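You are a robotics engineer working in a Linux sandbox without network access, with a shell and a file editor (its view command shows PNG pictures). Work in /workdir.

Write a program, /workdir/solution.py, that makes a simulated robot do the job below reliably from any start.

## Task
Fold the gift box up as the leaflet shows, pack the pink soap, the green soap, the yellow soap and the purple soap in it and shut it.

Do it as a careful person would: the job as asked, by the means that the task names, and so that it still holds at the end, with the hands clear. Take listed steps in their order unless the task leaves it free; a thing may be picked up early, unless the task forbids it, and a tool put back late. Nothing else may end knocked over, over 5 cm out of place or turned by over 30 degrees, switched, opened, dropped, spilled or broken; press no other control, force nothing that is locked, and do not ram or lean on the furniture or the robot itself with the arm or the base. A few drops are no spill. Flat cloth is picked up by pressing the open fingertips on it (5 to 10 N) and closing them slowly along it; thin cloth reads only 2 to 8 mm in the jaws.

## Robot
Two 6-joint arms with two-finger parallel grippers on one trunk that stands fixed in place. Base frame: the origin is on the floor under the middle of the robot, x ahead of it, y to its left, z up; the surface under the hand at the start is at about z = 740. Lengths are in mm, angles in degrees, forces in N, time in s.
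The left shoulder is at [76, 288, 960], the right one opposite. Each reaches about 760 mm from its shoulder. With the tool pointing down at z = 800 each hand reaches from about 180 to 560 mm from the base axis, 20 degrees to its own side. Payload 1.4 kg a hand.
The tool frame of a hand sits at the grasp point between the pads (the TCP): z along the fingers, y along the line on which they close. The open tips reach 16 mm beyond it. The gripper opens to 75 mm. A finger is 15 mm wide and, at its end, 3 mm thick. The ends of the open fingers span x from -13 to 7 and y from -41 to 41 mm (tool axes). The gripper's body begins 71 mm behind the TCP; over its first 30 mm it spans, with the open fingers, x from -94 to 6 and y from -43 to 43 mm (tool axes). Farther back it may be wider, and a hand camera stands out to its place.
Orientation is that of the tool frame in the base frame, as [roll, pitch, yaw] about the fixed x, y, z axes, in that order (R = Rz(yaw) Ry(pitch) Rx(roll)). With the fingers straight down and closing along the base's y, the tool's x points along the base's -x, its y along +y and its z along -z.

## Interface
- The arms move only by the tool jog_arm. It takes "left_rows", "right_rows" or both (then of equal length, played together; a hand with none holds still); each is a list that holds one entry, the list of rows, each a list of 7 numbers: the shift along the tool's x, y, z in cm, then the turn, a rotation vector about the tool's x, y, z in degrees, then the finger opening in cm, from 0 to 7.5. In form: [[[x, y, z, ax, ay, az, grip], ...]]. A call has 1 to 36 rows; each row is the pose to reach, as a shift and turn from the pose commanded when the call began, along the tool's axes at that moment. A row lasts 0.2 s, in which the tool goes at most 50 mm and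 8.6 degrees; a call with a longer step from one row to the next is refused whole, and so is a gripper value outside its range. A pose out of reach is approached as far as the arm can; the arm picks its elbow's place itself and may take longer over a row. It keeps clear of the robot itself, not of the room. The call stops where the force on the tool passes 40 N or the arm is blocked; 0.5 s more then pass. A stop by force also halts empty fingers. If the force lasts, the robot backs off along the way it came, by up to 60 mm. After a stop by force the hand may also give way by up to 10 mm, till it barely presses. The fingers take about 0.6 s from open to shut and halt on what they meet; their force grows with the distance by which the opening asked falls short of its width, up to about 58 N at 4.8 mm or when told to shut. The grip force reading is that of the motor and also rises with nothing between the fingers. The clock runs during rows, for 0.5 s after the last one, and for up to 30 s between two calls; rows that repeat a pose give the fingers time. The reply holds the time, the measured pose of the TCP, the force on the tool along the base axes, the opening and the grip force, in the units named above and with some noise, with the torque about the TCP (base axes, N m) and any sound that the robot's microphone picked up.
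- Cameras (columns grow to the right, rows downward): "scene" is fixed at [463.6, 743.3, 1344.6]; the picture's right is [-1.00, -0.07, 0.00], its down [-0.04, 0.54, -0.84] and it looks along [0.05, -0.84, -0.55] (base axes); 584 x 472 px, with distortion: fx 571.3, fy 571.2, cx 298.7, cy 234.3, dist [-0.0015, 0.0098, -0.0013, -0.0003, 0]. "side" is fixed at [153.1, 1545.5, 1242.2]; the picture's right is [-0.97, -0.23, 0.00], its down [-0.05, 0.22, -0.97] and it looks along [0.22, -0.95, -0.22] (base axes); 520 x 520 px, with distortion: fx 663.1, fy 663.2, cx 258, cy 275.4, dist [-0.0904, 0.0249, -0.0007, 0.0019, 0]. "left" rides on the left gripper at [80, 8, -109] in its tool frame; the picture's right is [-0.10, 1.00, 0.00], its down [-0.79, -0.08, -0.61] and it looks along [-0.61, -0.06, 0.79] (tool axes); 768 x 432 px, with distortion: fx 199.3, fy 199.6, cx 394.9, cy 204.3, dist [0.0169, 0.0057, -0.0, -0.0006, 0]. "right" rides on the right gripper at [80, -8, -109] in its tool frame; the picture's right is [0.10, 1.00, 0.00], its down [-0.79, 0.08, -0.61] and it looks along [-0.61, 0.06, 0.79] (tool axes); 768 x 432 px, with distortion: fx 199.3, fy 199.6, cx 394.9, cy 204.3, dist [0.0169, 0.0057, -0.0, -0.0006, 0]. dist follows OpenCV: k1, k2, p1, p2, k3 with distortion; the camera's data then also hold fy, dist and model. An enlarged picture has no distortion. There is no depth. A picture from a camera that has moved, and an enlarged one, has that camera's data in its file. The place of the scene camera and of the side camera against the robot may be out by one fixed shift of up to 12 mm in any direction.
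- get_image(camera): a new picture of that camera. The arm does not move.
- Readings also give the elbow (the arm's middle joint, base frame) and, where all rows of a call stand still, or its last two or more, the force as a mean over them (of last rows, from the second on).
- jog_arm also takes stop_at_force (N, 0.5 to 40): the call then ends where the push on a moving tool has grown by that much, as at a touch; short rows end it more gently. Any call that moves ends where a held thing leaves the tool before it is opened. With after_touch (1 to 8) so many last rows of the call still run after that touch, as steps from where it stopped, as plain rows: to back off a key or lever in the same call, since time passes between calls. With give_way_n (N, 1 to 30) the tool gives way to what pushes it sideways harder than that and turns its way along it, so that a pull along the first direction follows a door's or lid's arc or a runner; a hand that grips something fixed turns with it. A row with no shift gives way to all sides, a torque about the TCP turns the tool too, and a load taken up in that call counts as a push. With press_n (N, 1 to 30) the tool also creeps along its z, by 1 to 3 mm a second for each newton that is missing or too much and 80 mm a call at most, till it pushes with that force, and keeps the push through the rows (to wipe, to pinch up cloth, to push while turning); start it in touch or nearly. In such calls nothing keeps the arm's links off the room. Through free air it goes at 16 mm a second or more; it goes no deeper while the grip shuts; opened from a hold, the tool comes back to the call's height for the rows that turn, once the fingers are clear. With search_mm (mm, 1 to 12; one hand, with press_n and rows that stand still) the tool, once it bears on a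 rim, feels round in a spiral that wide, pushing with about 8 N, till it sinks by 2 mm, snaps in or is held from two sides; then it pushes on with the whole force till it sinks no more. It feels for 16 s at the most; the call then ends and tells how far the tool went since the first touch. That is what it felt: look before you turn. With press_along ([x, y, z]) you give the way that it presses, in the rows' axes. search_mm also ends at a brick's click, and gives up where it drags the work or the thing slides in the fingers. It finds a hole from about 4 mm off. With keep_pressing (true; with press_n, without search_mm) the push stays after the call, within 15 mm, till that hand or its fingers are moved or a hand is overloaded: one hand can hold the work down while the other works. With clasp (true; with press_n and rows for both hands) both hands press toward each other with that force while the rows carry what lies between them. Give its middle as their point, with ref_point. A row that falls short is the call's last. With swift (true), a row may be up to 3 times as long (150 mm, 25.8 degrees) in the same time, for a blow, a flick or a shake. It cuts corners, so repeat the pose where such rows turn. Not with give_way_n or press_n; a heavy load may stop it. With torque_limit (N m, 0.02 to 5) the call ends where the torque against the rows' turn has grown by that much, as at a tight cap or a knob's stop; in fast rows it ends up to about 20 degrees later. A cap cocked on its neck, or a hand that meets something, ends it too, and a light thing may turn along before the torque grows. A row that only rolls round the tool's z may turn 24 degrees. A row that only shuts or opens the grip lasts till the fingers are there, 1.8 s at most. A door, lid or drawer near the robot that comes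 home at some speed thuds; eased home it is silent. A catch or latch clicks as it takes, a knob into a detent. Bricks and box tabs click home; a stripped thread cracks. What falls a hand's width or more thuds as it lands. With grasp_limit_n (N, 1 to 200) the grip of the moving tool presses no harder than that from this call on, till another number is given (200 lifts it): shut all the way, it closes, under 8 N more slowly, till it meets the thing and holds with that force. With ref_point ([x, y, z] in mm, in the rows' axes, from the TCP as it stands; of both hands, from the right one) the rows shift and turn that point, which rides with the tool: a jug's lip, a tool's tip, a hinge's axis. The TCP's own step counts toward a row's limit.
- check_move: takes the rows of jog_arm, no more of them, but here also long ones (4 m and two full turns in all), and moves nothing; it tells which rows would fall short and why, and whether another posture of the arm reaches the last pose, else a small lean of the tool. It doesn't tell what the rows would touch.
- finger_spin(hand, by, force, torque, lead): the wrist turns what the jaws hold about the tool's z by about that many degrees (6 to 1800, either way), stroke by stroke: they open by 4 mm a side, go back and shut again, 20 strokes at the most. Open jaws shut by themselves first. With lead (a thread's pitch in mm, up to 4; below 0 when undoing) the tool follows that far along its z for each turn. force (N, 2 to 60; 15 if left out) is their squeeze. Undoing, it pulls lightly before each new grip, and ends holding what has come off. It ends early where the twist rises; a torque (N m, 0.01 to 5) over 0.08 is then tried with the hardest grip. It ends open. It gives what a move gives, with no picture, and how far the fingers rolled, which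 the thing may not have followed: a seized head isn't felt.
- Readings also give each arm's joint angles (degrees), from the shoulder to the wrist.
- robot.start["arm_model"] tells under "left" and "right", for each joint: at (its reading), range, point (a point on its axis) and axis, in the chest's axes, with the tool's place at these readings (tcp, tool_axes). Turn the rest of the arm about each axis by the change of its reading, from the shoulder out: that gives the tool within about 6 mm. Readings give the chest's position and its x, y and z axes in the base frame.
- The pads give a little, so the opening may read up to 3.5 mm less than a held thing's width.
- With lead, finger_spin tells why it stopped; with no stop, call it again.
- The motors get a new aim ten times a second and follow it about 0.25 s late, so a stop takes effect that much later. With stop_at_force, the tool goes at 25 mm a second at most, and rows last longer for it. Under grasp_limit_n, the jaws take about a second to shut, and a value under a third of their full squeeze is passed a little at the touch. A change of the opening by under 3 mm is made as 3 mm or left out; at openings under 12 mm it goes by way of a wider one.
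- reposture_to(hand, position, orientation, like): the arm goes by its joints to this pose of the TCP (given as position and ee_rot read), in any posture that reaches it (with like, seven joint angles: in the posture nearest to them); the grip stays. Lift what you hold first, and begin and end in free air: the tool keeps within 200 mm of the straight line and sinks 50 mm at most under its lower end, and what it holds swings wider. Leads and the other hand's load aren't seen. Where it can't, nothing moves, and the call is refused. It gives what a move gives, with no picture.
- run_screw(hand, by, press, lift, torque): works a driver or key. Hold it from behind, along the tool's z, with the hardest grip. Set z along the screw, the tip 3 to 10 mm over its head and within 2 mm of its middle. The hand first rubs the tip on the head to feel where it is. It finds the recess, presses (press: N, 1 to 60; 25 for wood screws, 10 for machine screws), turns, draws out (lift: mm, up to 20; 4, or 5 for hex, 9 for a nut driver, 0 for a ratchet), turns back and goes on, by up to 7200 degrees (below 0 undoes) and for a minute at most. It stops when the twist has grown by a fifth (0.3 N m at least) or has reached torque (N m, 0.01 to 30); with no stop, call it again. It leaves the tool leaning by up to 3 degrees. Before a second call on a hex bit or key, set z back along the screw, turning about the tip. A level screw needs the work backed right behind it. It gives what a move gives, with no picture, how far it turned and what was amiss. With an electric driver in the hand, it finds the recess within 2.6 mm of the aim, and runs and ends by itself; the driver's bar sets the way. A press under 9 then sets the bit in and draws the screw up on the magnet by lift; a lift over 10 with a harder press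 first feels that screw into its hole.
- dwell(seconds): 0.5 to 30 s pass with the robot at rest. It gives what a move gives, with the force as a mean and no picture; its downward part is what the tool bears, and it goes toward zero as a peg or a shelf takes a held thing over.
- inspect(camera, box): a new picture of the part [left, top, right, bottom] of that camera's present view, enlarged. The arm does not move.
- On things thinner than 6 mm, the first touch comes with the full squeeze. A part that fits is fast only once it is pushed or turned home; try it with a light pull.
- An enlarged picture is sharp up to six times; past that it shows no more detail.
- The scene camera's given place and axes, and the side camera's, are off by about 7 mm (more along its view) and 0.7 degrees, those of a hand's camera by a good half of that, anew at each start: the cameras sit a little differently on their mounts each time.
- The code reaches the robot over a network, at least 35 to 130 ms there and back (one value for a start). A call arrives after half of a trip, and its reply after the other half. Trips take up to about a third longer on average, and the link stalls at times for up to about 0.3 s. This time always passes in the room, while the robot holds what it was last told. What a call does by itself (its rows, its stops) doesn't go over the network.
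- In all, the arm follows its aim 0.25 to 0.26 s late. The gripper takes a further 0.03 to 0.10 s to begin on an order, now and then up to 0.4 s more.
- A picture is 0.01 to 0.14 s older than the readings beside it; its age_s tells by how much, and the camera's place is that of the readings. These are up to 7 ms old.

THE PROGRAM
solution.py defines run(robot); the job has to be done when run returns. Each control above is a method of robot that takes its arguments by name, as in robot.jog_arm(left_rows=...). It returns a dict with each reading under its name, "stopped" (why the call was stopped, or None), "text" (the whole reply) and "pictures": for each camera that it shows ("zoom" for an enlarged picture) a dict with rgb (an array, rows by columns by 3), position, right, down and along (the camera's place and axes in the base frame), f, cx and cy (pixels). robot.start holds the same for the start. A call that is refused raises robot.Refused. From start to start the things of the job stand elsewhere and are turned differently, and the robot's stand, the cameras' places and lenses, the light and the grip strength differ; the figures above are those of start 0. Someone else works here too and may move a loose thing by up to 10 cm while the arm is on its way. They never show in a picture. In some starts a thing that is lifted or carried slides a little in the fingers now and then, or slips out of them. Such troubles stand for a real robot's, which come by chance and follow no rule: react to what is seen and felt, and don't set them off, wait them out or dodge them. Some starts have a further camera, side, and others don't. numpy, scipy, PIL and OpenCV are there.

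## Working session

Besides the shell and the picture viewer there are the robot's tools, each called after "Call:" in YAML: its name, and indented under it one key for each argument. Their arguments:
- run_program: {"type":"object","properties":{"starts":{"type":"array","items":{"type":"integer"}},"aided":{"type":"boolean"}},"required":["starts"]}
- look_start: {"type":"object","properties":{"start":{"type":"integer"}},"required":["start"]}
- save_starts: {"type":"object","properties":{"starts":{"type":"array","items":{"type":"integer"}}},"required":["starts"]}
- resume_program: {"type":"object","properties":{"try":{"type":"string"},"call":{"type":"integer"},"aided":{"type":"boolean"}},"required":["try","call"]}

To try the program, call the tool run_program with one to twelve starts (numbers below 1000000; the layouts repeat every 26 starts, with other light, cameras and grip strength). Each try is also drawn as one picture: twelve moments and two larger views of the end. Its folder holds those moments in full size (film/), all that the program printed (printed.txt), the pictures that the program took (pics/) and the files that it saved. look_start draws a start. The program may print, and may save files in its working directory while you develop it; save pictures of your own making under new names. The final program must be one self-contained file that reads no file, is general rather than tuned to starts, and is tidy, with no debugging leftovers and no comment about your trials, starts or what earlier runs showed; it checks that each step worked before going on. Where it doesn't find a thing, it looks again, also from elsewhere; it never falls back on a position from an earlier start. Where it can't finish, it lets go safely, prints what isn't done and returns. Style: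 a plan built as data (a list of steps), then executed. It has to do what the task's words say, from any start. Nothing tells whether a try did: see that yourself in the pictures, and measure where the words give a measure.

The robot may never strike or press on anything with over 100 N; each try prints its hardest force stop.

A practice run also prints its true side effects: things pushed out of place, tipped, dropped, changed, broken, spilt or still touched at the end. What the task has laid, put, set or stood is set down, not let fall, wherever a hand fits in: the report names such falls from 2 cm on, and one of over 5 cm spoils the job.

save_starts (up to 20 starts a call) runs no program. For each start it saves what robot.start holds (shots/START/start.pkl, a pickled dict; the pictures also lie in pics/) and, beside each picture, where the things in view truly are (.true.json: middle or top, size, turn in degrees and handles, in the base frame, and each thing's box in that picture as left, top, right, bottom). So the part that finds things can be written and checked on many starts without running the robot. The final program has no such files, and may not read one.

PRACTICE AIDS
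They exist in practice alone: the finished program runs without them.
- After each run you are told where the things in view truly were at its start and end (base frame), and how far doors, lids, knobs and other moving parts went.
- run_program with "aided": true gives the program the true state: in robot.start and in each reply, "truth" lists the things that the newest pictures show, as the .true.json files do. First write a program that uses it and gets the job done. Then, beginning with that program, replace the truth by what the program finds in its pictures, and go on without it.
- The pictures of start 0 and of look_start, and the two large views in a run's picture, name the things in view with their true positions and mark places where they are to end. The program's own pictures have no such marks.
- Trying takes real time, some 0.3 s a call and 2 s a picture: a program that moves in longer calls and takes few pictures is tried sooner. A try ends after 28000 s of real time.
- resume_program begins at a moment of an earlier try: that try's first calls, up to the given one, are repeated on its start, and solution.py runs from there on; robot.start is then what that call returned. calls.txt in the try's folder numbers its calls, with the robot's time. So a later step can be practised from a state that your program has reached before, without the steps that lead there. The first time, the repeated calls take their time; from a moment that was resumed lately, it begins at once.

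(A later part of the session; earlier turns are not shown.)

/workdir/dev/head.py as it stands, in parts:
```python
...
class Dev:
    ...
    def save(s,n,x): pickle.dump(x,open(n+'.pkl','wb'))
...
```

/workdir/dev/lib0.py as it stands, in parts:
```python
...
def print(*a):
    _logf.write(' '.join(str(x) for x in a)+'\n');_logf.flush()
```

```bash
cd /workdir && cat dev/head.py dev/tail.py 2>/dev/null | head -220; ls dev
```

```text
import pickle, time as _time, zlib, base64, builtins, numpy as np
SH={'front wall':'front','wall top':'top','inner wall':'inner','back wall':'back','right side':'s+','left side':'s-','right front ear':'fe+','left front ear':'fe-','right back ear':'be+','left back ear':'be-','right wing':'w+','left wing':'w-','lid':'lid','flap':'flap'}
class Dev:
    def __init__(s): s.f=open('log.txt','w');s.truth=[];s.n=0;s.clock=0;s.t0=_time.time();s.A={};s.P=None;s.tilt=0;s.fit=None;s.fresh=set();s.cheat=False
    def log(s,*a):
        with np.printoptions(suppress=True,precision=1,linewidth=250):
            s.f.write('%4.0f '%s.clock+' '.join('%.1f'%x if isinstance(x,float) else str(x) for x in a)+'\n');s.f.flush()
    def truth_pose(s): return np.zeros(3) if s.P is None else s.P
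    def take(s,truth):
        TN={'lid flap':'flap','right lid wing':'right wing','left lid wing':'left wing'}
        for t in truth or []:
            if 'now' in t and t['name'].startswith('gift'): n=TN.get(t['name'][9:],t['name'][9:]);s.A[n]=t['now'];s.fresh.add(n)
            if t['name']=='gift box': s.P=np.array([*t['centre'][:2],t['yaw']]);s.tilt=t['tilt'];s.fresh.add('P')
        if truth: s.truth=truth
    def reply(s,body,r):
        s.clock=r['clock'];s.fresh=set();s.take(r.get('truth'))
        for ln in r['text'].split('\n'):
            if not ln.startswith(('clock','left_','right_','stops so far','chest','left joints','right joints','truth')): s.log('    TEXT',ln)
        with open('hist.pkl','ab') as f: pickle.dump(dict(r={k:v for k,v in r.items() if k!='pictures'},arms=[dict(command=a.command,joints=a.joints,heading=a.heading,aim=dict(a.aim.__dict__),actual=dict(a.actual().__dict__)) for a in body.arms]),f)
    def view(s,job,view,arm,pic,balls):
        import cv2
        s.n+=1;view.number=s.n
        pickle.dump(dict(name=arm.name if arm else 'scene',pic={**pic,'rgb':cv2.imencode('.jpg',pic['rgb'],[cv2.IMWRITE_JPEG_QUALITY,98,cv2.IMWRITE_JPEG_SAMPLING_FACTOR,0x111111])[1]},eye=view.eye,axes=view.axes,balls=balls,slack=view.slack[[0,3]],clock=s.clock),open('v%03d.pkl'%s.n,'wb'))
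    def angles(s,A,only=None): return ' '.join('%s=%.0f'%(SH[n],a) for n,a in A.items() if n in SH and (n in only if only is not None else abs(a)>1.5))
    def looked(s,job,box,sure,views,loose):
        err='';loose=[n for f in loose for n in f[0]]
        if s.P is not None:
            s.take(job.robot.dwell(seconds=.5).get('truth'));s.clock+=0
            d=box.pose-s.P;d[2]=(d[2]+180)%360-180
            err='err %s '%d.round(1)+' '.join('%s:%.0f'%(SH[n],s.A[n]) for n in SH if n in s.fresh and abs(s.A[n]-box.angles[n])>3.5)
        s.log('  look' if sure else '  UNSURE',[getattr(v,'number',0) for v in views],s.fit,box.pose,s.angles(box.angles,loose),err)
        with open('looks.pkl','ab') as f: pickle.dump(dict(n=[getattr(v,'number',0) for v in views],before=(job.box.pose,job.box.angles),after=(box.pose,box.angles),loose=loose,sure=sure,P=s.P,A={n:a for n,a in s.A.items() if n in s.fresh},clock=s.clock),f)
    def note(s,tag,hand,only=()):
        a=hand.arm;o,B=hand.frame;x=a.actual();f=lambda v:'[%.0f %.0f %.0f]'%tuple(B.T@v)
        s.log('    '+tag,a.name[0],'lag',f(a.aim.point-x.point),'F',f(a.push),'g %.1f'%a.gap,'tip',f(x.tcp+x.axes@TIP-o),'z',f(x.axes[:,2]*57.3),s.angles({n:v for n,v in s.A.items() if n in s.fresh},only),'tilt %s'%s.tilt if s.tilt else '')
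    def tab(s,tag,h):
        A=s.A
        if 'inner wall' in A:
            R,o=panel_frame(A,'inner wall');tag+=' %.1f %.1f %.1f tab %.1f %.1f'%(A['front wall'],A['wall top'],A['inner wall'],*(o+R@vec(0,-166.5,0))[1:])
        s.note(tag,h,())
    def peak(s,*a): pass
    def true_soaps(s): return np.array([t['centre']+[t['tilt']] for t in s.truth if t['name']=='soap']).reshape(-1,4)
    def spotted(s,job,found):
        if found: s.log('    spotted',*['%s %s'%(c[:2],job.packed[c].round() if c in job.packed else p[:2].round()) for c,p in found.items()])
    def soap(s,tag,job,arm,colour=None):
        x=arm.actual(TIP);T=s.true_soaps();o=''
        if len(T) and s.P is not None:
            T=T-np.r_[s.P[:2]-job.box.pose[:2],0,0];t=T[norm(T[:,:2]-x.point[:2]).argmin()];o='soap-tip %s z %.0f tilt %.0f'%((t[:2]-x.point[:2]).round(),t[2],t[3])
        s.log('    '+tag,'lag',arm.aim.point-x.point,'z %.1f'%x.point[2],'F',arm.push.round(),'g %.1f'%arm.gap,'tilt %.0f'%np.degrees(np.arccos(-x.axes[2,2])),o)
    def save(s,n,x): pickle.dump(x,open(n+'.pkl','wb'))
    def mark(s,job,name): marker(job,name)
    def step(s,job,step): s.log('==',step if type(step).__name__!='Slide' else 'slide to %s'%step.poses[-1].round(),job.box.pose,'real %.0f'%(_time.time()-s.t0))
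ROLLED=('front wall','wall top','inner wall','left side','right side','left front ear','right front ear');LIDDED=('back wall','lid','flap','left wing','right wing')
dev=Dev()


def freeze(x):
    if type(x).__name__ in('Arm','Aim','Box','Table','Workplace','Soap'): return ('OBJ',type(x).__name__,{k:freeze(v) for k,v in x.__dict__.items() if k not in('robot','room','tries','setbacks')})
    if type(x) in(list,): return [freeze(v) for v in x]
    if type(x) is dict: return {k:freeze(v) for k,v in x.items()}
    return x
def thaw(x):
    if type(x) is tuple and len(x)==3 and isinstance(x[0],str) and x[0]=='OBJ':
        o=object.__new__(globals()[x[1]]);o.__dict__.update({k:thaw(v) for k,v in x[2].items()})
        if x[1]=='Table': o.room=CELL*ndimage.distance_transform_edt(CELL*np.arange(70)>=o.height[...,None]).astype(np.float32)
        if x[1]=='Workplace': o.tries,o.setbacks=Counter(),Counter();o.__dict__.setdefault('laid',set())
        return o
    if type(x) is list: return [thaw(v) for v in x]
    if type(x) is dict: return {k:thaw(v) for k,v in x.items()}
    return x
def marker(work,name):
    work.wait(.5);dev.log('MARK',name,dev.angles(work.box.angles))
    open(f'mark_{name}.pkl','wb').write(zlib.compress(pickle.dumps(dict(clock=dev.clock,work=freeze(work),stage=name,P=dev.P,A=dev.A))))
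if RES:
    _run=run;_mark=marker;FULL=PLAN
    def marker(work,name):
        if name>RES['stage']: g=work.__dict__.pop('get_ready',None);_mark(work,name)
    def run(robot):
        global RES,PLAN
        RES=min((pickle.loads(zlib.decompress(base64.b85decode(r))) for r in RES),key=lambda r:norm(r['work'][2]['arms'][0][2]['reading'][0]-robot.start['left_position'])+norm(r['work'][2]['arms'][1][2]['reading'][0]-robot.start['right_position'])+abs(r['clock']-robot.start['clock']))
        PLAN=[[]]*RES['stage']+PLAN[RES['stage']:];dev.P,dev.A=RES['P'],RES['A']
        def init(self,robot): self.__dict__.update(thaw(RES['work']).__dict__);self.robot=robot;self.get_ready=lambda:None
        Workplace.__init__=init;_run(robot)
box.py
e1.py
e10.py
e11.py
e2.py
e3.py
e4.py
e5.py
e6.py
e7.py
e8.py
e9.py
flatfit.py
head.py
kin.py
lib0.py
mo.py
mock.py
ops.py
prim.py
probe.py
shut4.py
tail.py
tru.py
two.py
x1.py
x2.py
x3.py
x4.py
```

```bash
cd /workdir && python3 - <<'E'
from PIL import Image
d='runs/071_start127/pics/'
ims=[Image.open(d+f'{n}_zoom.png').convert('RGB') for n in (838,839,840,862,863,864)]
print([i.size for i in ims])
im=Image.new('RGB',(768*2,432*3))
for k,a in enumerate(ims):
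    a.thumbnail((768,432)); im.paste(a,(768*(k//3),432*(k%3)))
im.save('tmp/o.png')
E
```

```text
[(584, 475), (768, 435), (768, 435), (584, 475), (768, 435), (768, 435)]
```

View /workdir/tmp/o.png

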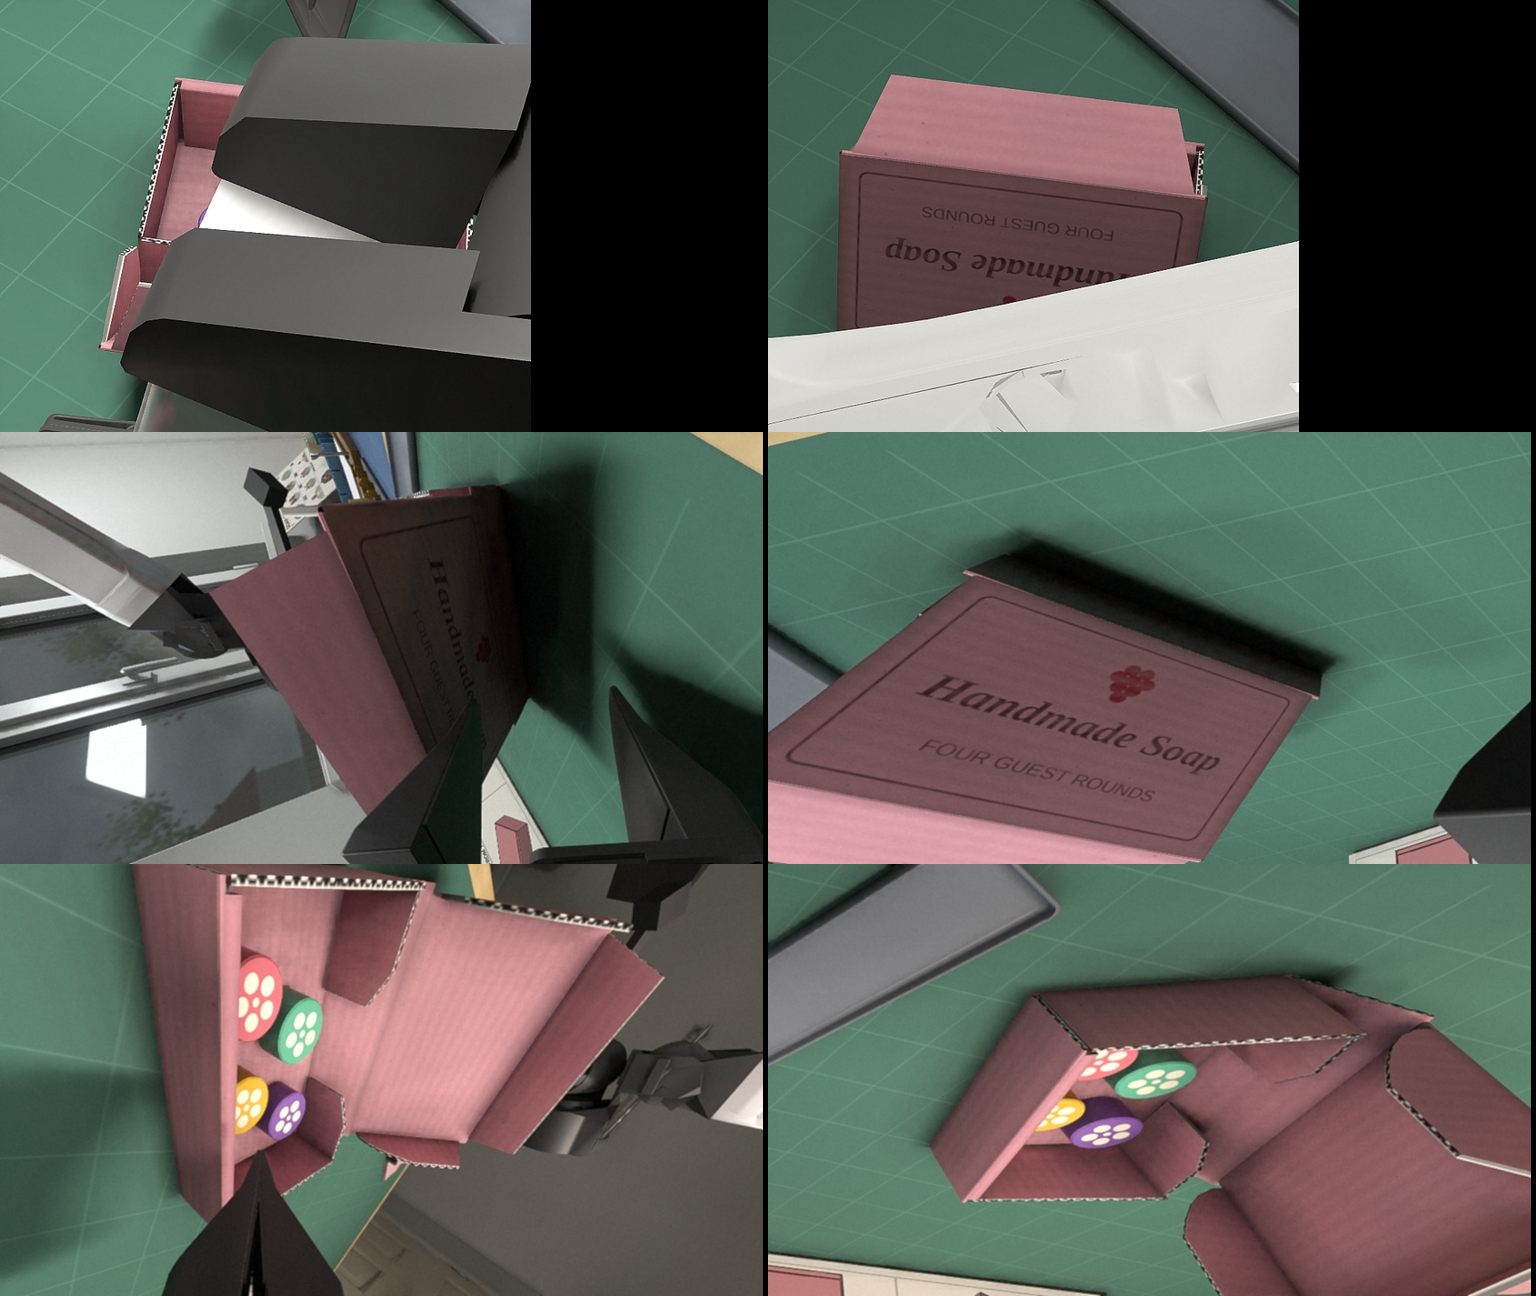

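```bash
cd /workdir && cat src/d_vision.py; cat tmp/t106.py
```

```text
# ---------------------------------------------------------------- seeing the box

EVERY_EDGE = np.ones(len(EDGE_PANEL), bool)
CORNERS = np.vstack(OUTLINES)
CORNER_PANEL = np.repeat(np.arange(len(NAMES)), [len(outline) for outline in OUTLINES])
CORNER_STARTS = np.cumsum([len(outline) for outline in OUTLINES])[:-1]
COARSE, FINE = (30, 20, 12, 8, 5, 3, 2), (10, 7, 5, 3, 2)  # how far off edges are sought, in turn
SHRINK = 3  # silhouettes are compared in pictures this much smaller


def camera_pose(picture):
    u, _, v = np.linalg.svd(np.stack([picture[key] for key in ('right', 'down', 'along')], 1))
    return vec(*picture['position']), u @ v


def sample(image, pixels, outside=0):
    grid = np.asarray(pixels, np.float32)
    values = cv2.remap(image, grid.reshape(-1, 1, 2) if grid.ndim == 2 else grid, None,
                       cv2.INTER_LINEAR, borderValue=outside)
    return values.reshape(grid.shape[:-1] + image.shape[2:])


class Camera:
    """A pinhole camera at a place in the base frame."""

    def __init__(self, picture, eye, axes):
        self.eye, self.axes = eye, axes
        self.focal = picture['f']
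        self.centre = vec(picture['cx'], picture['cy'])
        self.size = vec(*picture['rgb'].shape[1::-1])

    def depth(self, points):
        return (points - self.eye) @ self.axes[:, 2]

    def pixels(self, points):
        local = (points - self.eye) @ self.axes
        flat = local[..., :2] / np.maximum(local[..., 2:], 10)
        return np.clip(flat * self.focal + self.centre, -9000, 9000)

    def covers(self, points):
        pixels = self.pixels(points)
        return (self.depth(points) > 20) & ((pixels > 2) & (pixels < self.size - 3)).all(-1)

    def sees(self, points, balls):
        """Which points lie in the picture and behind none of the balls."""
        rays, middles = points - self.eye, balls[:, :3] - self.eye
        along = rays / norm(rays)[:, None] @ middles.T
        behind = (along > 0) & (norm(middles) ** 2 - along ** 2 < (balls[:, 3] + 5) ** 2)
        behind &= (norm(middles) > 1.5 * balls[:, 3]) & (along < norm(rays)[:, None])
        return self.covers(points) & ~behind.any(1)


class View(Camera):
    """An enlarged picture with the robot masked out.

    slack is by how many mm and degrees its camera may lie off the given place.
    """

    def __init__(self, picture, eye, axes, balls, slack):
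        super().__init__(picture, eye, axes)
        self.slack = np.repeat(slack, 3)
        self.rgb = cv2.GaussianBlur(picture['rgb'].astype(np.float32), (0, 0), 0.7)
        self.clear = (picture['rgb'].max(2) > 0).astype(np.float32)
        self.mask_out(balls)
        red, green, blue = np.moveaxis(self.rgb, 2, 0)
        glare = np.clip((red - 232) / 16, 0, 1) * np.clip((blue - green + 6) / 5, 0, 1)
        red = red + glare * np.maximum(1.22 * green - red, 0)
        level = cv2.blur(cv2.dilate(red, np.ones((9, 9), np.uint8)), (5, 5)) + 25
        self.shades = np.dstack([np.maximum((red - green) / level, -0.06), red / level,
                                 cv2.erode(self.clear, np.ones((3, 3), np.uint8))])
        pink = (red - green - np.maximum(green - blue, 0)) / (red + 25)
        self.pink = cv2.resize(np.clip((pink - 0.06) / 0.06, -1, 1) * self.clear, None,
                               fx=1 / SHRINK, fy=1 / SHRINK, interpolation=cv2.INTER_AREA)

    def mask_out(self, balls):
        turn = np.radians(np.arange(0, 360, 30))[:, None]
        for *middle, radius in balls:
            ray = middle - self.eye
            if norm(ray) > 1.5 * radius and self.depth(vec(*middle)) > -radius / 2:
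                x, y, _ = tool_axes(ray, self.axes @ vec(0.8, 0.6, 0)).T
                rim = self.pixels(middle + (1.1 * radius + 3) * (np.cos(turn) * x + np.sin(turn) * y))
                cv2.fillConvexPoly(self.clear, cv2.convexHull(rim.astype(np.int32)), 0)

    def silhouette(self, panels):
        axes, origins = panels
        corners = np.einsum('nij,nj->ni', axes[CORNER_PANEL], CORNERS) + origins[CORNER_PANEL]
        pixels = np.rint(((self.pixels(corners) + 0.5) / SHRINK - 0.5) * 8).astype(np.int32)
        mask = np.zeros(self.pink.shape, np.uint8)
        for outline in np.split(pixels, CORNER_STARTS):
            cv2.fillPoly(mask, [outline], 1, shift=3)
        return mask

    def overlap(self, panels):
        """The pink less the other area within the box's outline, in units of 150 square mm."""
        pixel = SHRINK * (self.eye[2] - TABLE) / max(0.5, -self.axes[2, 2]) / self.focal
        return self.pink[self.silhouette(panels) > 0].sum() * pixel ** 2 / 150

    def hidden(self, panels, points, own):
        axes, origins = panels
        eye = np.einsum('kji,kj->ki', axes, self.eye - origins)[:, None]
        rays = (points - self.eye) @ axes
        part = (np.sign(eye[..., 2]) * CARD / 2 - eye[..., 2]) / (rays[..., 2] + 1e-9)
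        panel = np.arange(len(NAMES))[:, None]
        covers = panel_at(eye + rays * part[..., None]) == panel
        before = (part > 0) & (part < 1 - 2.5 / norm(points - self.eye))
        return (covers & before & (panel != own)).any(0)

    def edges(self, panels, chosen, reach, steps):
        """Look for the chosen edges of the box within `reach` mm of where they should be.

        For each edge point in sight this gives its index, its place, the direction across it,
        the pixels per mm there, and how far off and how clearly an edge shows.
        """
        axes, origins = panels
        height = ((self.eye - origins) * axes[:, :, 2]).sum(1)
        face = np.sign(height)
        crease = EDGE_NEIGHBOUR >= 0
        index = np.flatnonzero(chosen & (~crease | (face[EDGE_PANEL] < face[EDGE_NEIGHBOUR])))
        panel = EDGE_PANEL[index]
        flat = EDGE_POINT[index] + EDGE_OUT[index] * crease[index, None] * 0.8
        flat[:, 2] = face[panel] * CARD / 2
        points = np.einsum('nij,nj->ni', axes[panel], flat) + origins[panel]
        out = np.einsum('nij,nj->ni', axes[panel], EDGE_OUT[index])
        across = np.cross(points - self.eye, np.cross(axes[panel, :, 2], out))
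        across *= (np.sign((across * out).sum(1)) / norm(across))[:, None]
        pixels, normals = self.pixels(points), across @ self.axes[:, :2] / self.focal
        scale = 1 / (np.maximum(self.depth(points), 1) * norm(normals) + 1e-9)
        normals /= norm(normals)[:, None] + 1e-9
        keep = self.covers(points) & (abs(height[panel]) > 0.12 * norm(points - self.eye))
        if keep.any():
            keep[keep] = sample(self.clear, pixels[keep]) > 0.99
            keep[keep] = ~self.hidden(panels, points[keep], panel[keep])
        if reach > 7 and keep.any():
            beyond = pixels[keep, None] + (normals * scale[:, None])[keep, None] * [[6], [reach]]
            keep[keep] = ~sample(self.silhouette(panels), beyond / SHRINK).any(1)
        if not keep.any():
            return None
        pixels, normals, scale = pixels[keep, None], normals[keep, None], scale[keep]
        span = np.maximum(reach * scale, 1.5)[:, None]
        places = np.linspace(-1, 1, 2 * steps + 1)
        half = np.maximum(1.0, span / steps)
        inner, outer = (sample(self.shades, pixels + normals * (span * places + d)[..., None])
                        for d in (-half, half))
        fall = inner - outer
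        strength = np.maximum(fall[..., 0], 0.35 * abs(fall[..., 1]))
        strength *= (inner[..., 0] > 0.06) & (np.minimum(inner[..., 2], outer[..., 2]) > 0.99)
        best = (strength * (1 - 0.15 * places ** 2)).argmax(1)
        clarity = np.minimum(strength[np.arange(len(best)), best] / 0.11, 1)
        return index[keep], points[keep], across[keep], scale, places[best] * span[:, 0] / scale, clarity


def likeness(box, views, chosen=EVERY_EDGE):
    """How well the pictures bear a box out, by its outline and by the chosen edges."""
    panels, total = box.panels(), 0.0
    for view in views:
        total += view.overlap(panels)
        found = view.edges(panels, chosen, 1.6, 2) if chosen.any() else None
        if found:
            total += (found[-1] - 0.4).sum()
    return total


def support(box, views):
    """For each panel, how many of its edge points should be in sight and how many show."""
    due, shown = np.zeros((2, len(NAMES)))
    for view in views:
        found = view.edges(box.panels(), EVERY_EDGE, 1.6, 3)
        if found:
            np.add.at(due, EDGE_PANEL[found[0]], 1)
            np.add.at(shown, EDGE_PANEL[found[0]], found[-1] > 0.55)
    return due, shown


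def climbed(value, start, scale):
    """The nearest maximum of a function of three numbers, by steps that begin at their scale."""
    moves = np.vstack([np.diag(scale), -np.diag(scale)])
    best, step = value(start), 1.0
    while step > 0.1:
        values = [value(start + move * step) for move in moves]
        if max(values) > best:
            start, best = start + moves[np.argmax(values)] * step, max(values)
        else:
            step /= 2
    return start


def slid(box, views):
    """Slide and turn a box until its outline covers the most pink."""
    def value(pose):
        moved = Box(pose, box.angles)
        return likeness(moved, views, ~EVERY_EDGE) - 0.1 * moved.distance(box)

    return Box(climbed(value, box.pose, [24, 24, 9.6]), box.angles)


def swivel(view, box):
    """Turn the camera of a view until the box's outline covers the most pink."""
    axes, panels = view.axes, box.panels()

    def value(turn):
        view.axes = axes @ rot(turn)
        return view.pink[view.silhouette(panels) > 0].sum() - 3 * norm(turn)

    view.axes = axes @ rot(climbed(value, ZERO, [3, 3, 3]))


def searched(angles, views):
    """The likeliest places of a box anywhere on the table."""
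    boxes = [Box(vec(*pose), angles) for pose in itertools.product(
        range(260, 720, 65), range(-150, 450, 65), range(-180, 180, 30))]
    boxes.sort(key=lambda box: -likeness(box, views, ~EVERY_EDGE))
    boxes = [slid(box, views) for box in boxes[:10]]
    return sorted(boxes, key=lambda box: -likeness(box, views, ~EVERY_EDGE))


def edges_of(names):
    """The edges that move with any of these creases."""
    return MOVED_BY[:, [INDEX[name] for name in names]].any(1)[EDGE_PANEL]


def refined(box, views, reaches, pose_slack=30.0, chosen=EVERY_EDGE):
    """Fit the box, and each camera within its slack, to the edges in the pictures.

    Creases that have never been folded stay flat. The cameras are moved in place.
    Also gives the information matrix of the last camera.
    """
    count = 3 + len(NAMES)
    slack = np.concatenate([[pose_slack] * 3, [5 if box.angles[name] else 1e-6 for name in NAMES],
                            *(view.slack for view in views)])
    total = np.zeros(len(slack))
    for reach in reaches:
        axes, origins = panels = box.panels()
        hinge_axes = np.einsum('kij,kj->ki', axes, CREASE_AXES) * np.pi / 180
        hinges = np.einsum('kij,kj->ki', axes, CREASE_POINTS) + origins
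        rows, misses, noises = [np.zeros((0, len(slack)))], [[]], [[]]
        for k, view in enumerate(views):
            found = view.edges(panels, chosen, reach, 14)
            if found:
                index, points, across, scale, miss, _ = (part[found[-1] > 0.5] for part in found)
                row = np.zeros((len(index), len(slack)))
                row[:, :2] = across[:, :2]
                row[:, 2] = np.cross(points - origins[0], across)[:, 2] * np.pi / 180
                swing = np.cross(hinge_axes, points[:, None] - hinges)
                row[:, 3:count] = (swing * across[:, None]).sum(2) * MOVED_BY[EDGE_PANEL[index]]
                row[:, count + 6 * k:][:, :6] = -np.c_[
                    across, np.cross(points - view.eye, across) * np.pi / 180]
                rows.append(row)
                misses.append(miss)
                noises.append(np.hypot(0.4 / scale, 0.2 + reach / 8))
        rows, misses, noises = map(np.concatenate, (rows, misses, noises))
        change = np.zeros(len(slack))
        for width in (4, 2.5, 2):
            weights = 1 / (1 + ((misses - rows @ change) / noises / width) ** 2) ** 2 / noises ** 2 / 4
            information = rows.T @ (rows * weights[:, None])
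            change = np.linalg.solve(information + np.diag(slack ** -2.0),
                                     rows.T @ (weights * misses) - total / slack ** 2)
        total += change
        box = Box(box.pose + change[:3], {name: box.angles[name] and box.angles[name] + turn
                                          for name, turn in zip(NAMES, change[3:])})
        for view, shift in zip(views, change[count:].reshape(-1, 6)):
            view.eye, view.axes = view.eye + shift[:3], rot(shift[3:]) @ view.axes
    return box, information[-6:, -6:]


def any_angle(name):
    """All the folds that one crease may have."""
    return [{name: angle} for angle in np.arange(1, 131, 3.0)]


def swept(box, views, folds):
    """Try some folds in turn. Also tells by how much the best beats all unlike it."""
    names, angles = list(folds[0]), np.array([list(fold.values()) for fold in folds])
    values = np.array([likeness(box.bent(fold), views, edges_of(names)) for fold in folds])
    values -= np.minimum(abs(angles - [box.angles[name] for name in names]).max(1) / 12, 3)
    best = values.argmax()
    return box.bent(folds[best]), values[best] - values[abs(angles - angles[best]).max(1) > 14].max()


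def tracked(box, views, loose):
    """Fit the box anew, with one out of each loose list of folds.

    Also tells by how much these folds beat the others; that is below 0 if nothing fits.
    """
    steady = ~edges_of([name for folds in loose for name in folds[0]])
    cameras = [(view.eye, view.axes) for view in views]
    for start, reaches in ((box, FINE), (slid(box, views), COARSE)):
        for view, camera in zip(views, cameras):
            view.eye, view.axes = camera
        found, _ = refined(start, views, reaches, chosen=steady)
        leads = []
        for folds in loose:
            found, lead = swept(found, views, folds)
            leads.append(lead)
        found, _ = refined(found, views, FINE[1:])
        due, shown = support(found, views)
        dev.fit = '%d %.2f %s' % (due.sum(), shown.sum() / max(1, due.sum()), np.round(leads).astype(int))  #D
        if shown.sum() > max(60, 0.55 * due.sum()):
            return found, min(leads, default=np.inf)
    return box, -1
exec(open('/workdir/tmp/fin.py').read())
import resource
rss=lambda:resource.getrusage(resource.RUSAGE_SELF).ru_maxrss//1024
d='runs/071_start106';st=pickle.load(open('shots/106/start.pkl','rb'));print('rss',rss())
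w=Workplace(Fake(st,[pic_of(d,n) for n in (1,2,3)]))
views=w.views();print('rss',rss())
c=searched(FLAT,views);print([b.pose for b in c[:4]],[round(likeness(b,views,~EVERY_EDGE)) for b in c[:4]])
cams=[(v.eye,v.axes) for v in views]
box,_=refined(c[0],views,COARSE);print(box.pose,[[x.sum() for x in support(box,[v])] for v in views],[ (v.eye-e,rotation_vector(v.axes@a.T)) for v,(e,a) in zip(views,cams)])
montage([overlay(v,box) for v in views],'tmp/o.png',2) if 0 else None
ims=[overlay(v,box) for v in views];W=sum(i.width for i in ims);im=Image.new('RGB',(W,max(i.height for i in ims)));x=0
for i in ims: im.paste(i,(x,0));x+=i.width
im.thumbnail((1900,900));im.save('tmp/o.png')
t=Table(views,box);print('rss',rss())
w.box,w.table=box,t
def move(ways,step=12,turn=5,**o):
    for a,wy in ways.items():
        rows=a.commands(wy,step,turn);a.command=rows[-1][:2];a.joints=a.inverse(*a.command);print('moved',a.name,a.joints)
w.move=move
import traceback
for a in w.arms: print(a.name,a.joints,w.clearance(a,a.aim),a.spare(a.aim))
try: w.park(*w.arms)
except Setback: traceback.print_exc()
a=w.arms[1]
for aim in map(a.aim_at,PARKING[::5]):
    b=a.balls(aim,PADDING);print(a.inverse(aim.tcp,aim.axes),round(w.clearance(a,aim)),round(t.clearance(b[:,:3],b[:,3]).min()))
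cv2.imwrite('tmp/o.png',cv2.resize(np.clip(t.height,0,255).astype(np.uint8)[::-1,::-1],None,fx=4,fy=4,interpolation=0));print(t.height.max())
```

```bash
cd /workdir && cat src/a_geometry.py src/c_box.py src/e_soaps.py
```

```text
"""Fold a roll-end gift box, pack four soaps in it and shut it.

The flat blank serves as a target to calibrate both arms and the cameras. From then on a
hinged model of the box is fitted to the pictures before and after every move. PLAN, near
the end of this file, lists the steps. Each step says when it counts as done and in which
ways the hands could do it; the box is slid to a better place when none is in reach.

The joints are soft, so every pose that is asked for also names the force that the hand
is to exert there, and the command is placed that much beyond it.

Lengths are in mm, angles in degrees, forces in N and torques in N m. The box frame has
its origin under the middle of the base, x to the right side and y toward the lid.
"""
import itertools
from collections import Counter
from contextlib import suppress
from dataclasses import dataclass, field, replace

import cv2
import numpy as np
from scipy import ndimage, signal, sparse
from scipy.optimize import least_squares
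from scipy.sparse.csgraph import dijkstra
from scipy.spatial.transform import Rotation


class Setback(Exception):
    """A move did not go as planned; the step may be tried again."""


class Slip(Setback):
    """What was between the fingers has left them."""


class Stuck(Exception):
    """The job cannot be carried on."""


# ---------------------------------------------------------------- geometry

TABLE = 740.0
X, Y, UP = np.eye(3)
ZERO = np.zeros(3)
DOWN = np.diag([-1.0, 1.0, -1.0])  # tool axes with the fingers down, closing along y
TIP = np.array([0.0, 0.0, 16.0])  # the end of the fingers in the tool frame


def vec(*values):
    return np.array(values, float)


def norm(v):
    return np.linalg.norm(v, axis=-1)


def cos_sin(angle):
    return np.cos(np.radians(angle)), np.sin(np.radians(angle))


def rot(vector):
    """Rotation matrix of a rotation vector."""
    return cv2.Rodrigues(np.radians(np.asarray(vector, float)))[0]


def rotation_vector(matrix):
    return Rotation.from_matrix(matrix).as_rotvec(degrees=True)


def wrapped(angle):
    return (angle + 180) % 360 - 180


def tool_axes(fingers, closing):
    """Tool axes from the direction of the fingers and the line on which they close."""
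    z = fingers / norm(fingers)
    y = closing - z * (closing @ z)
    y = y / norm(y)
    return np.stack([np.cross(y, z), y, z], axis=1)


def leaning(toward, lean, closing, tilt=0):
    """Axes of a hand that closes along one azimuth, with its top leaning toward another.

    tilt then swings it about its closing line.
    """
    c, s = cos_sin(toward)
    return rot(vec(-s, c, 0) * lean) @ rot(UP * (closing - 90)) @ DOWN @ rot(Y * tilt)


def placement(pose):
    """Origin and axes of one or many poses (x, y, yaw) on the table."""
    pose = np.asarray(pose, float)
    c, s = cos_sin(pose[..., 2])
    zero = np.zeros_like(c)
    axes = np.stack([c, -s, zero, s, c, zero, zero, zero, zero + 1], -1)
    return pose * [1, 1, 0] + UP * TABLE, axes.reshape(c.shape + (3, 3))


@dataclass(frozen=True, eq=False)
class Aim:
    """A hand with its tool point `at` on `point`, exerting a force and a torque there."""
    point: np.ndarray
    axes: np.ndarray
    gap: float = 0.0
    at: np.ndarray = field(default_factory=TIP.copy)
    force: np.ndarray = field(default_factory=ZERO.copy)
    torque: np.ndarray = field(default_factory=ZERO.copy)

    @property
    def tcp(self):
        return self.point - self.axes @ self.at

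    def but(self, **changes):
        return replace(self, **changes)

    def shifted(self, shift):
        return self.but(point=self.point + shift)

    def drawn_back(self, distance):
        return self.shifted(-distance * self.axes[:, 2])

    def unloaded(self):
        return self.but(force=ZERO, torque=ZERO)

    def placed(self, origin, axes):
        """The same aim seen from outside the frame that it was given in."""
        return Aim(origin + axes @ self.point, axes @ self.axes, self.gap, self.at,
                   axes @ self.force, axes @ self.torque)

    def flipped(self, flip=True):
        """The same fingertips with the hand turned half round."""
        signs = vec(-1, -1, 1) if flip else 1
        return self.but(axes=self.axes * signs, at=self.at * signs)

    def toward(self, other, part):
        def mix(name):
            return getattr(self, name) * (1 - part) + getattr(other, name) * part

        axes = self.axes @ rot(rotation_vector(self.axes.T @ other.axes) * part)
        gap = mix('gap') if other.gap else 0.0
        return Aim(mix('point'), axes, gap, mix('at'), mix('force'), mix('torque'))


# ---------------------------------------------------------------- the box

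CARD = 2.8
RIM = 51.0  # the height of the rolled front wall


def mirrored(outline):
    return [(-x, y) for x, y in outline[::-1]]


def symmetric(half):
    return half + mirrored(half)


SIDE = [(86.5, -59), (134.7, -59), (134.7, 59), (86.5, 59)]
FRONT_EAR = [(89.9, -59), (89.9, -118.7), (122.9, -118.7), (132.8, -98.7), (132.8, -59)]
BACK_EAR = [(132.8, 59), (132.8, 94.1), (122.9, 113.8), (89.9, 113.8), (89.9, 59)]
WING = [(82, 116.4), (89.5, 117.8), (97.9, 123), (106.2, 131.8), (114.2, 144.1),
        (122.2, 160.4), (122.2, 201), (82, 216.8)]
SLOT = [(29.3, -57.6), (29.3, -53.1), (66, -53.1), (66, -57.6)]

# name: (the panel it hangs on, a point of its crease, the crease's axis, its flat outline)
PANELS = {
    'base': (None, ZERO, X, symmetric([(86.5, -61.6), (86.5, 61.6)])),
    'front wall': ('base', -61.6 * Y, -X, symmetric([(88.1, -110.3), (88.1, -66), (86.6, -61.6)])),
    'wall top': ('front wall', -109.7 * Y, -X, symmetric([(83.7, -116.5), (84, -110.3)])),
    'inner wall': ('wall top', -116.5 * Y, -X, symmetric([
        (31, -163.5), (32.8, -166.5), (63.6, -166.5), (65.3, -163.5), (81, -163.5),
        (83.7, -116.5)])),
    'back wall': ('base', 61.6 * Y, X, symmetric([(86.6, 61.6), (86.6, 110.6)])),
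    'lid': ('back wall', 109.6 * Y, X, symmetric([(83, 110.6), (83, 223.6)])),
    'flap': ('lid', 222.6 * Y, X, symmetric([(77.3, 223.6), (65.7, 262.9)])),
    'right side': ('base', 86.5 * X, -Y, SIDE),
    'left side': ('base', -86.5 * X, Y, mirrored(SIDE)),
    'right front ear': ('right side', -58.3 * Y, -X, FRONT_EAR),
    'left front ear': ('left side', -58.3 * Y, -X, mirrored(FRONT_EAR)),
    'right back ear': ('right side', 58.1 * Y, X, BACK_EAR),
    'left back ear': ('left side', 58.1 * Y, X, mirrored(BACK_EAR)),
    'right wing': ('lid', 81.9 * X, -Y, WING),
    'left wing': ('lid', -81.9 * X, Y, mirrored(WING)),
}
NAMES = list(PANELS)
INDEX = {name: k for k, name in enumerate(NAMES)}
OUTLINES = [np.array([(x, y, 0) for x, y in panel[3]]) for panel in PANELS.values()]
CREASE_POINTS = np.array([panel[1] for panel in PANELS.values()])
CREASE_AXES = np.array([panel[2] for panel in PANELS.values()])


def ancestry():
    """Which creases (columns) move each panel (rows)."""
    moved = np.zeros((len(NAMES), len(NAMES)), bool)
    for k, (parent, *_) in enumerate(PANELS.values()):
        if parent:
            moved[k] = moved[INDEX[parent]]
            moved[k, k] = True
    return moved


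def blank_chart():
    """The panel at each quarter millimetre of the flat blank, or -1."""
    chart = np.full((2400, 1200), -1, np.int16)
    for k, outline in enumerate(OUTLINES):
        cv2.fillPoly(chart, [np.rint(outline[:, :2] * 4 + [600, 1200]).astype(np.int32)], k)
    return chart


MOVED_BY = ancestry()
CHART = blank_chart()


def panel_at(flat):
    column = np.clip(flat[..., 0] * 4 + 600.5, 0, 1199).astype(int)
    return CHART[np.clip(flat[..., 1] * 4 + 1200.5, 0, 2399).astype(int), column]


def edge_samples(spacing=4.0):
    """Points along all edges: their panel, flat place, outward direction and neighbour."""
    slots = [(0, np.array([(x, y, 0) for x, y in slot])) for slot in (SLOT, mirrored(SLOT))]
    samples = []
    for k, outline in [*enumerate(OUTLINES), *slots]:
        for start, end in zip(outline, np.roll(outline, -1, axis=0)):
            length = norm(end - start)
            along = (end - start) / length
            out = np.cross(along, UP)
            count = int((length - 1) / spacing)
            for part in (np.arange(count) + 0.5) / max(count, 1):
                point = start + along * (1.5 + part * (length - 3))
                beyond = int(panel_at(point + out * 1.2))
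                samples.append((k, point, out, -1 if beyond == k else beyond))
    return [np.array(column) for column in zip(*samples)]


EDGE_PANEL, EDGE_POINT, EDGE_OUT, EDGE_NEIGHBOUR = edge_samples()


def face_samples(spacing=14):
    """Points all over the blank and their panels."""
    flat = np.array([(x, y, 0.0) for x in range(-133, 134, spacing)
                     for y in range(-160, 262, spacing)])
    panel = panel_at(flat)
    return panel[panel >= 0], flat[panel >= 0]


FACE_PANEL, FACE_POINT = face_samples()


def folded(angles):
    """Axes and origin of each panel in the box frame; flat points lie in the card's middle."""
    axes, origins = [np.eye(3)], [UP * CARD / 2]
    for name in NAMES[1:]:
        parent, point, axis, _ = PANELS[name]
        turn = rot(axis * angles.get(name, 0.0))
        axes.append(axes[INDEX[parent]] @ turn)
        origins.append(origins[INDEX[parent]] + axes[INDEX[parent]] @ (point - turn @ point))
    return np.array(axes), np.array(origins)


def panel_frame(angles, name):
    axes, origins = folded(angles)
    return axes[INDEX[name]], origins[INDEX[name]]


@dataclass(frozen=True, eq=False)
class Box:
    """Where the box lies (x, y, yaw) and how far each crease is folded."""
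    pose: np.ndarray
    angles: dict

    def bent(self, angles):
        return Box(self.pose, {**self.angles, **angles})

    def panels(self):
        origin, turn = placement(self.pose)
        axes, origins = folded(self.angles)
        return turn @ axes, origins @ turn.T + origin

    def points(self):
        """Points along all edges and over all faces."""
        axes, origins = self.panels()
        panel, flat = np.r_[EDGE_PANEL[::3], FACE_PANEL], np.r_[EDGE_POINT[::3], FACE_POINT]
        return np.einsum('nij,nj->ni', axes[panel], flat) + origins[panel]

    def distance(self, other):
        """How far the card's farthest points lie from where they do at the other pose."""
        shift = self.pose - other.pose
        return norm(shift[:2]) + 3 * abs(wrapped(shift[2]))


# ---------------------------------------------------------------- seeing the soaps

SOAP_RADIUS, SOAP_HEIGHT = 19.0, 20.0
SOAP_TOP = TABLE + SOAP_HEIGHT + 3.5  # lying on the tray or in the box
HOLDING, RELEASING, TAKING = 25.0, 48.0, 58.0  # finger openings for a soap
HUES = {'pink': 352, 'green': 153, 'yellow': 44, 'purple': 273}


def square(middle, reach, step):
    """A level grid of points round a place, at the height of the soaps' tops."""
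    x, y = np.mgrid[-reach:reach + 1:step, -reach:reach + 1:step]
    return np.dstack([x + middle[0], y + middle[1], np.full(x.shape, SOAP_TOP)])


def ring_mean(image, radius, width, waves=0):
    """The mean of an image on a ring round each point, weighted by so many waves along it."""
    x, y = np.mgrid[-22:23, -22:23]
    ring = np.exp(-((np.hypot(x, y) - radius) / width) ** 2 / 2)
    return signal.fftconvolve(image, ring / ring.sum() * np.exp(-1j * waves * np.arctan2(y, x)), 'same')


def soaps_in(view, middle, reach):
    """The soaps that a view shows round a place, known by their round tops and their flowers."""
    points = square(middle, reach, 1)
    rgb = sample(view.rgb, view.pixels(points))
    shades = np.log(rgb + 25)
    white = shades.min(2)
    spread = ring_mean(white ** 2, 9.5, 1.5) - ring_mean(white, 9.5, 1.5) ** 2
    flower = 2 * abs(ring_mean(white, 9.5, 1.5, 5)) ** 2 / (spread.real + 0.002)
    along_x, along_y = np.gradient(shades, axis=(0, 1))
    slopes = ((along_x + 1j * along_y) ** 2).sum(2)
    score = flower + ring_mean(slopes / (abs(slopes) + 0.001), SOAP_RADIUS - 0.5, 0.8, 2).real
    peaks = np.argwhere((score > 0.75) & (score == ndimage.maximum_filter(score, 41)))
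    found = {}
    for peak in sorted(map(tuple, peaks), key=score.__getitem__):
        rim = abs(norm(points - points[peak]) - 16) < 1
        hue, saturation, _ = cv2.cvtColor(np.median(rgb[rim], 0)[None, None], cv2.COLOR_RGB2HSV)[0, 0]
        colour = min(HUES, key=lambda name: abs(wrapped(HUES[name] - hue)))
        dev.peak(points[peak], score[peak], flower[peak], hue, saturation)  #D
        if saturation > 0.2 and abs(wrapped(HUES[colour] - hue)) < 28:
            found[colour] = points[peak]
    return found
```

```bash
cd /workdir && cat tmp/ed.py; cat build.py; cat mockall; sed -n 1,80p dev/mock.py
```

```text
def _p(p): return '/workdir/'+(p if '.' in p else 'src/'+p+'.py')
def sub(p,*pairs):
    p=_p(p);s=open(p).read()
    for a,b in zip(pairs[::2],pairs[1::2]):
        assert s.count(a)>=1,(p,a);s=s.replace(a,b)
    open(p,'w').write(s)
def between(p,a,b,new):
    p=_p(p);s=open(p).read();i=s.index(a);j=s.index(b,i+1) if b else len(s);open(p,'w').write(s[:i]+new+s[j:])
#!/usr/bin/env python3
"""build.py final | build.py [-x dev/exp.py] [run mark]"""
import sys,glob,re,pickle,zlib,base64
a=sys.argv[1:];src=''.join(open(f).read() for f in sorted(glob.glob('/workdir/src/*.py')))
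if a==['final']:
    out=''.join(l for l in src.splitlines(True) if not l.rstrip().endswith('#D'))
else:
    exp=''
    if a[:1]==['-x']: exp=open(a[1]).read();a=a[2:]
    res='RES=None\n'
    if a:
        raws=[]
        for run,mark in zip(a[::2],a[1::2]):
            d=(glob.glob('/workdir/runs/'+run) or glob.glob('/workdir/runs/'+run+'*'))[0];raw=open(f'{d}/mark_{mark}.pkl','rb').read();clock=pickle.loads(zlib.decompress(raw))['clock']
            raws.append(base64.b85encode(raw));print(d,[l.strip() for l in open(d+'/calls.txt') if abs(float(l.split()[1])-clock)<.25])
        res='RES=%r\n'%raws
    out=open('/workdir/dev/head.py').read()+res+src+open('/workdir/dev/tail.py').read()+exp
open('/workdir/solution.py','w').write(out)
#!/bin/bash
cd /workdir; export OMP_NUM_THREADS=1 OPENBLAS_NUM_THREADS=1
L=${@:-$(seq 0 25)}; echo $L | tr ' ' '\n' | xargs -P2 -n1 python3 dev/mock.py > tmp/mock.txt 2>&1
grep -v "^[0-9]* (.*Sh[rl][rl] |" tmp/mock.txt | cut -c1-260; grep "Sh[rl][rl] |" tmp/mock.txt | sort -n | awk '{n=gsub(/>/,">"); printf "%s:%d ", $1, n}'
"""planning dry run with a kinematic robot: python3 dev/mock.py N..."""
exec(open('/workdir/tmp/pre2.py').read())
src=open('/workdir/src/z_plan.py').read();exec(src);ROLLED=LIDDED=()
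class D(_D):
    def log(s,*a):
        if VERB and not str(a[0]).startswith('    '): print(*a)
CUR=[""];dev=D();VERB='-v' in sys.argv
def one(n):
    st=pickle.load(open(f'/workdir/shots/{n}/start.pkl','rb'))
    class Rob:
        Refused=KeyError
        start=st;rows=0
        def jog_arm(s,**k):
            r=dict(st,stopped=None,text='');s.rows+=max(len(v[0]) for n,v in k.items() if 'rows' in n)+3
            for a in w.arms:
                p,R=a.forward(a.joints_at(a.aim)[0])[2:];r[a.name+'_position']=p;r[a.name+'_ee_rot']=Rotation.from_matrix(R).as_euler('xyz',degrees=True);r[a.name+'_finger_gap']=(a.aim.gap or (8 if is_rolled(w.box) or "Roll" in CUR[0] else 6.5) if a.aim.force[2]>-19 and "Roll" in CUR[0] and abs(((a.aim.point-placement(w.box.pose)[0])@placement(w.box.pose)[1])[0])<60 else a.aim.gap or 6.5) if a.aim.gap<55 else 70
            s.last=r;return r
        def dwell(s,seconds): return s.last
    w=Workplace(Rob());balls=np.vstack([a.balls(a.aim) for a in w.arms])
    V=[View(st['pictures'][c],*camera_pose(st['pictures'][c]),balls,sl) for c,sl in(('left',(10,3)),('right',(10,3)),('scene',(6,.6)))]
    b,_=refined(Box(vec(*TRUE[n]),FLAT),V,COARSE);w.box=b;w.table=Table(V,b);w.look=lambda *a,**k:True;w.settle=lambda a:None
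    w.soaps={c:vec(*t['centre'][:2],SOAP_TOP) for c,t in zip(HUES,[t for t in json.load(open(f'/workdir/shots/{n}/pics/000_right.true.json'))['things'] if t['name']=='soap'])}
    def find(c):
        o,R=placement(w.box.pose);l=((w.soaps[c]-o)@R)[:2]
        if (abs(l)<[57,31]).all(): w.packed[c]=l
    w.find_soap=find;w.spot_soaps=lambda *a:w.soaps;w.holds_soap=lambda a:True
    out=[];t0=time.time()
    try:
        for stage,later in zip(PLAN,PLAN[1:]+[[]]):
            for _ in range(30):
                steps=[s for s in stage if not s.done(w)]
                if not steps: break
                step,choice=next_move(w,steps,later);dev.log(step if type(step) is not Slide else 'slide',w.box.pose,'%.0f'%(time.time()-t0));CUR[0]=type(step).__name__;attempt(w,step,choice)
                if type(step) is Slide: out.append('>%d,%d,%d'%(*w.box.pose[:2],wrapped(w.box.pose[2])));continue
                if type(step) is Pinch:
                    a=w.box.angles[step.name];w.box=w.box.bent({step.name:a+23 if a<40 else step.rest+5})
                    if a<40 and not step.done(w): continue
                if type(step) is Roll: w.clicks=2;w.box=w.box.bent({'left back ear':78})
                if type(step) is Pack: out.append(step.colour[:2]+'%d,%d'%tuple(w.packed[step.colour]));continue
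                out.append(type(step).__name__[:2]+''.join(a.name[0] for a,_ in choice))
            else: raise Stuck('loop')
    except (Setback,Stuck) as e:
        if VERB: import traceback;traceback.print_exc();tb=e.__traceback__;exec('while tb.tb_next: tb=tb.tb_next',globals(),d:={'tb':tb});L=d['tb'].tb_frame.f_locals;print({k:v for k,v in L.items() if k in('free','before','room','part')},[(round(o[0])) for o in L.get('options',[])])
        out.append('FAIL %s: %s'%(steps[0],e))
    print(n,TRUE[n],' '.join(out),'| %.0fs cpu %.0fs robot'%(time.time()-t0,w.robot.rows*.2),flush=True)
for n in sys.argv[1:]:
    if n.isdigit(): one(int(n))
```

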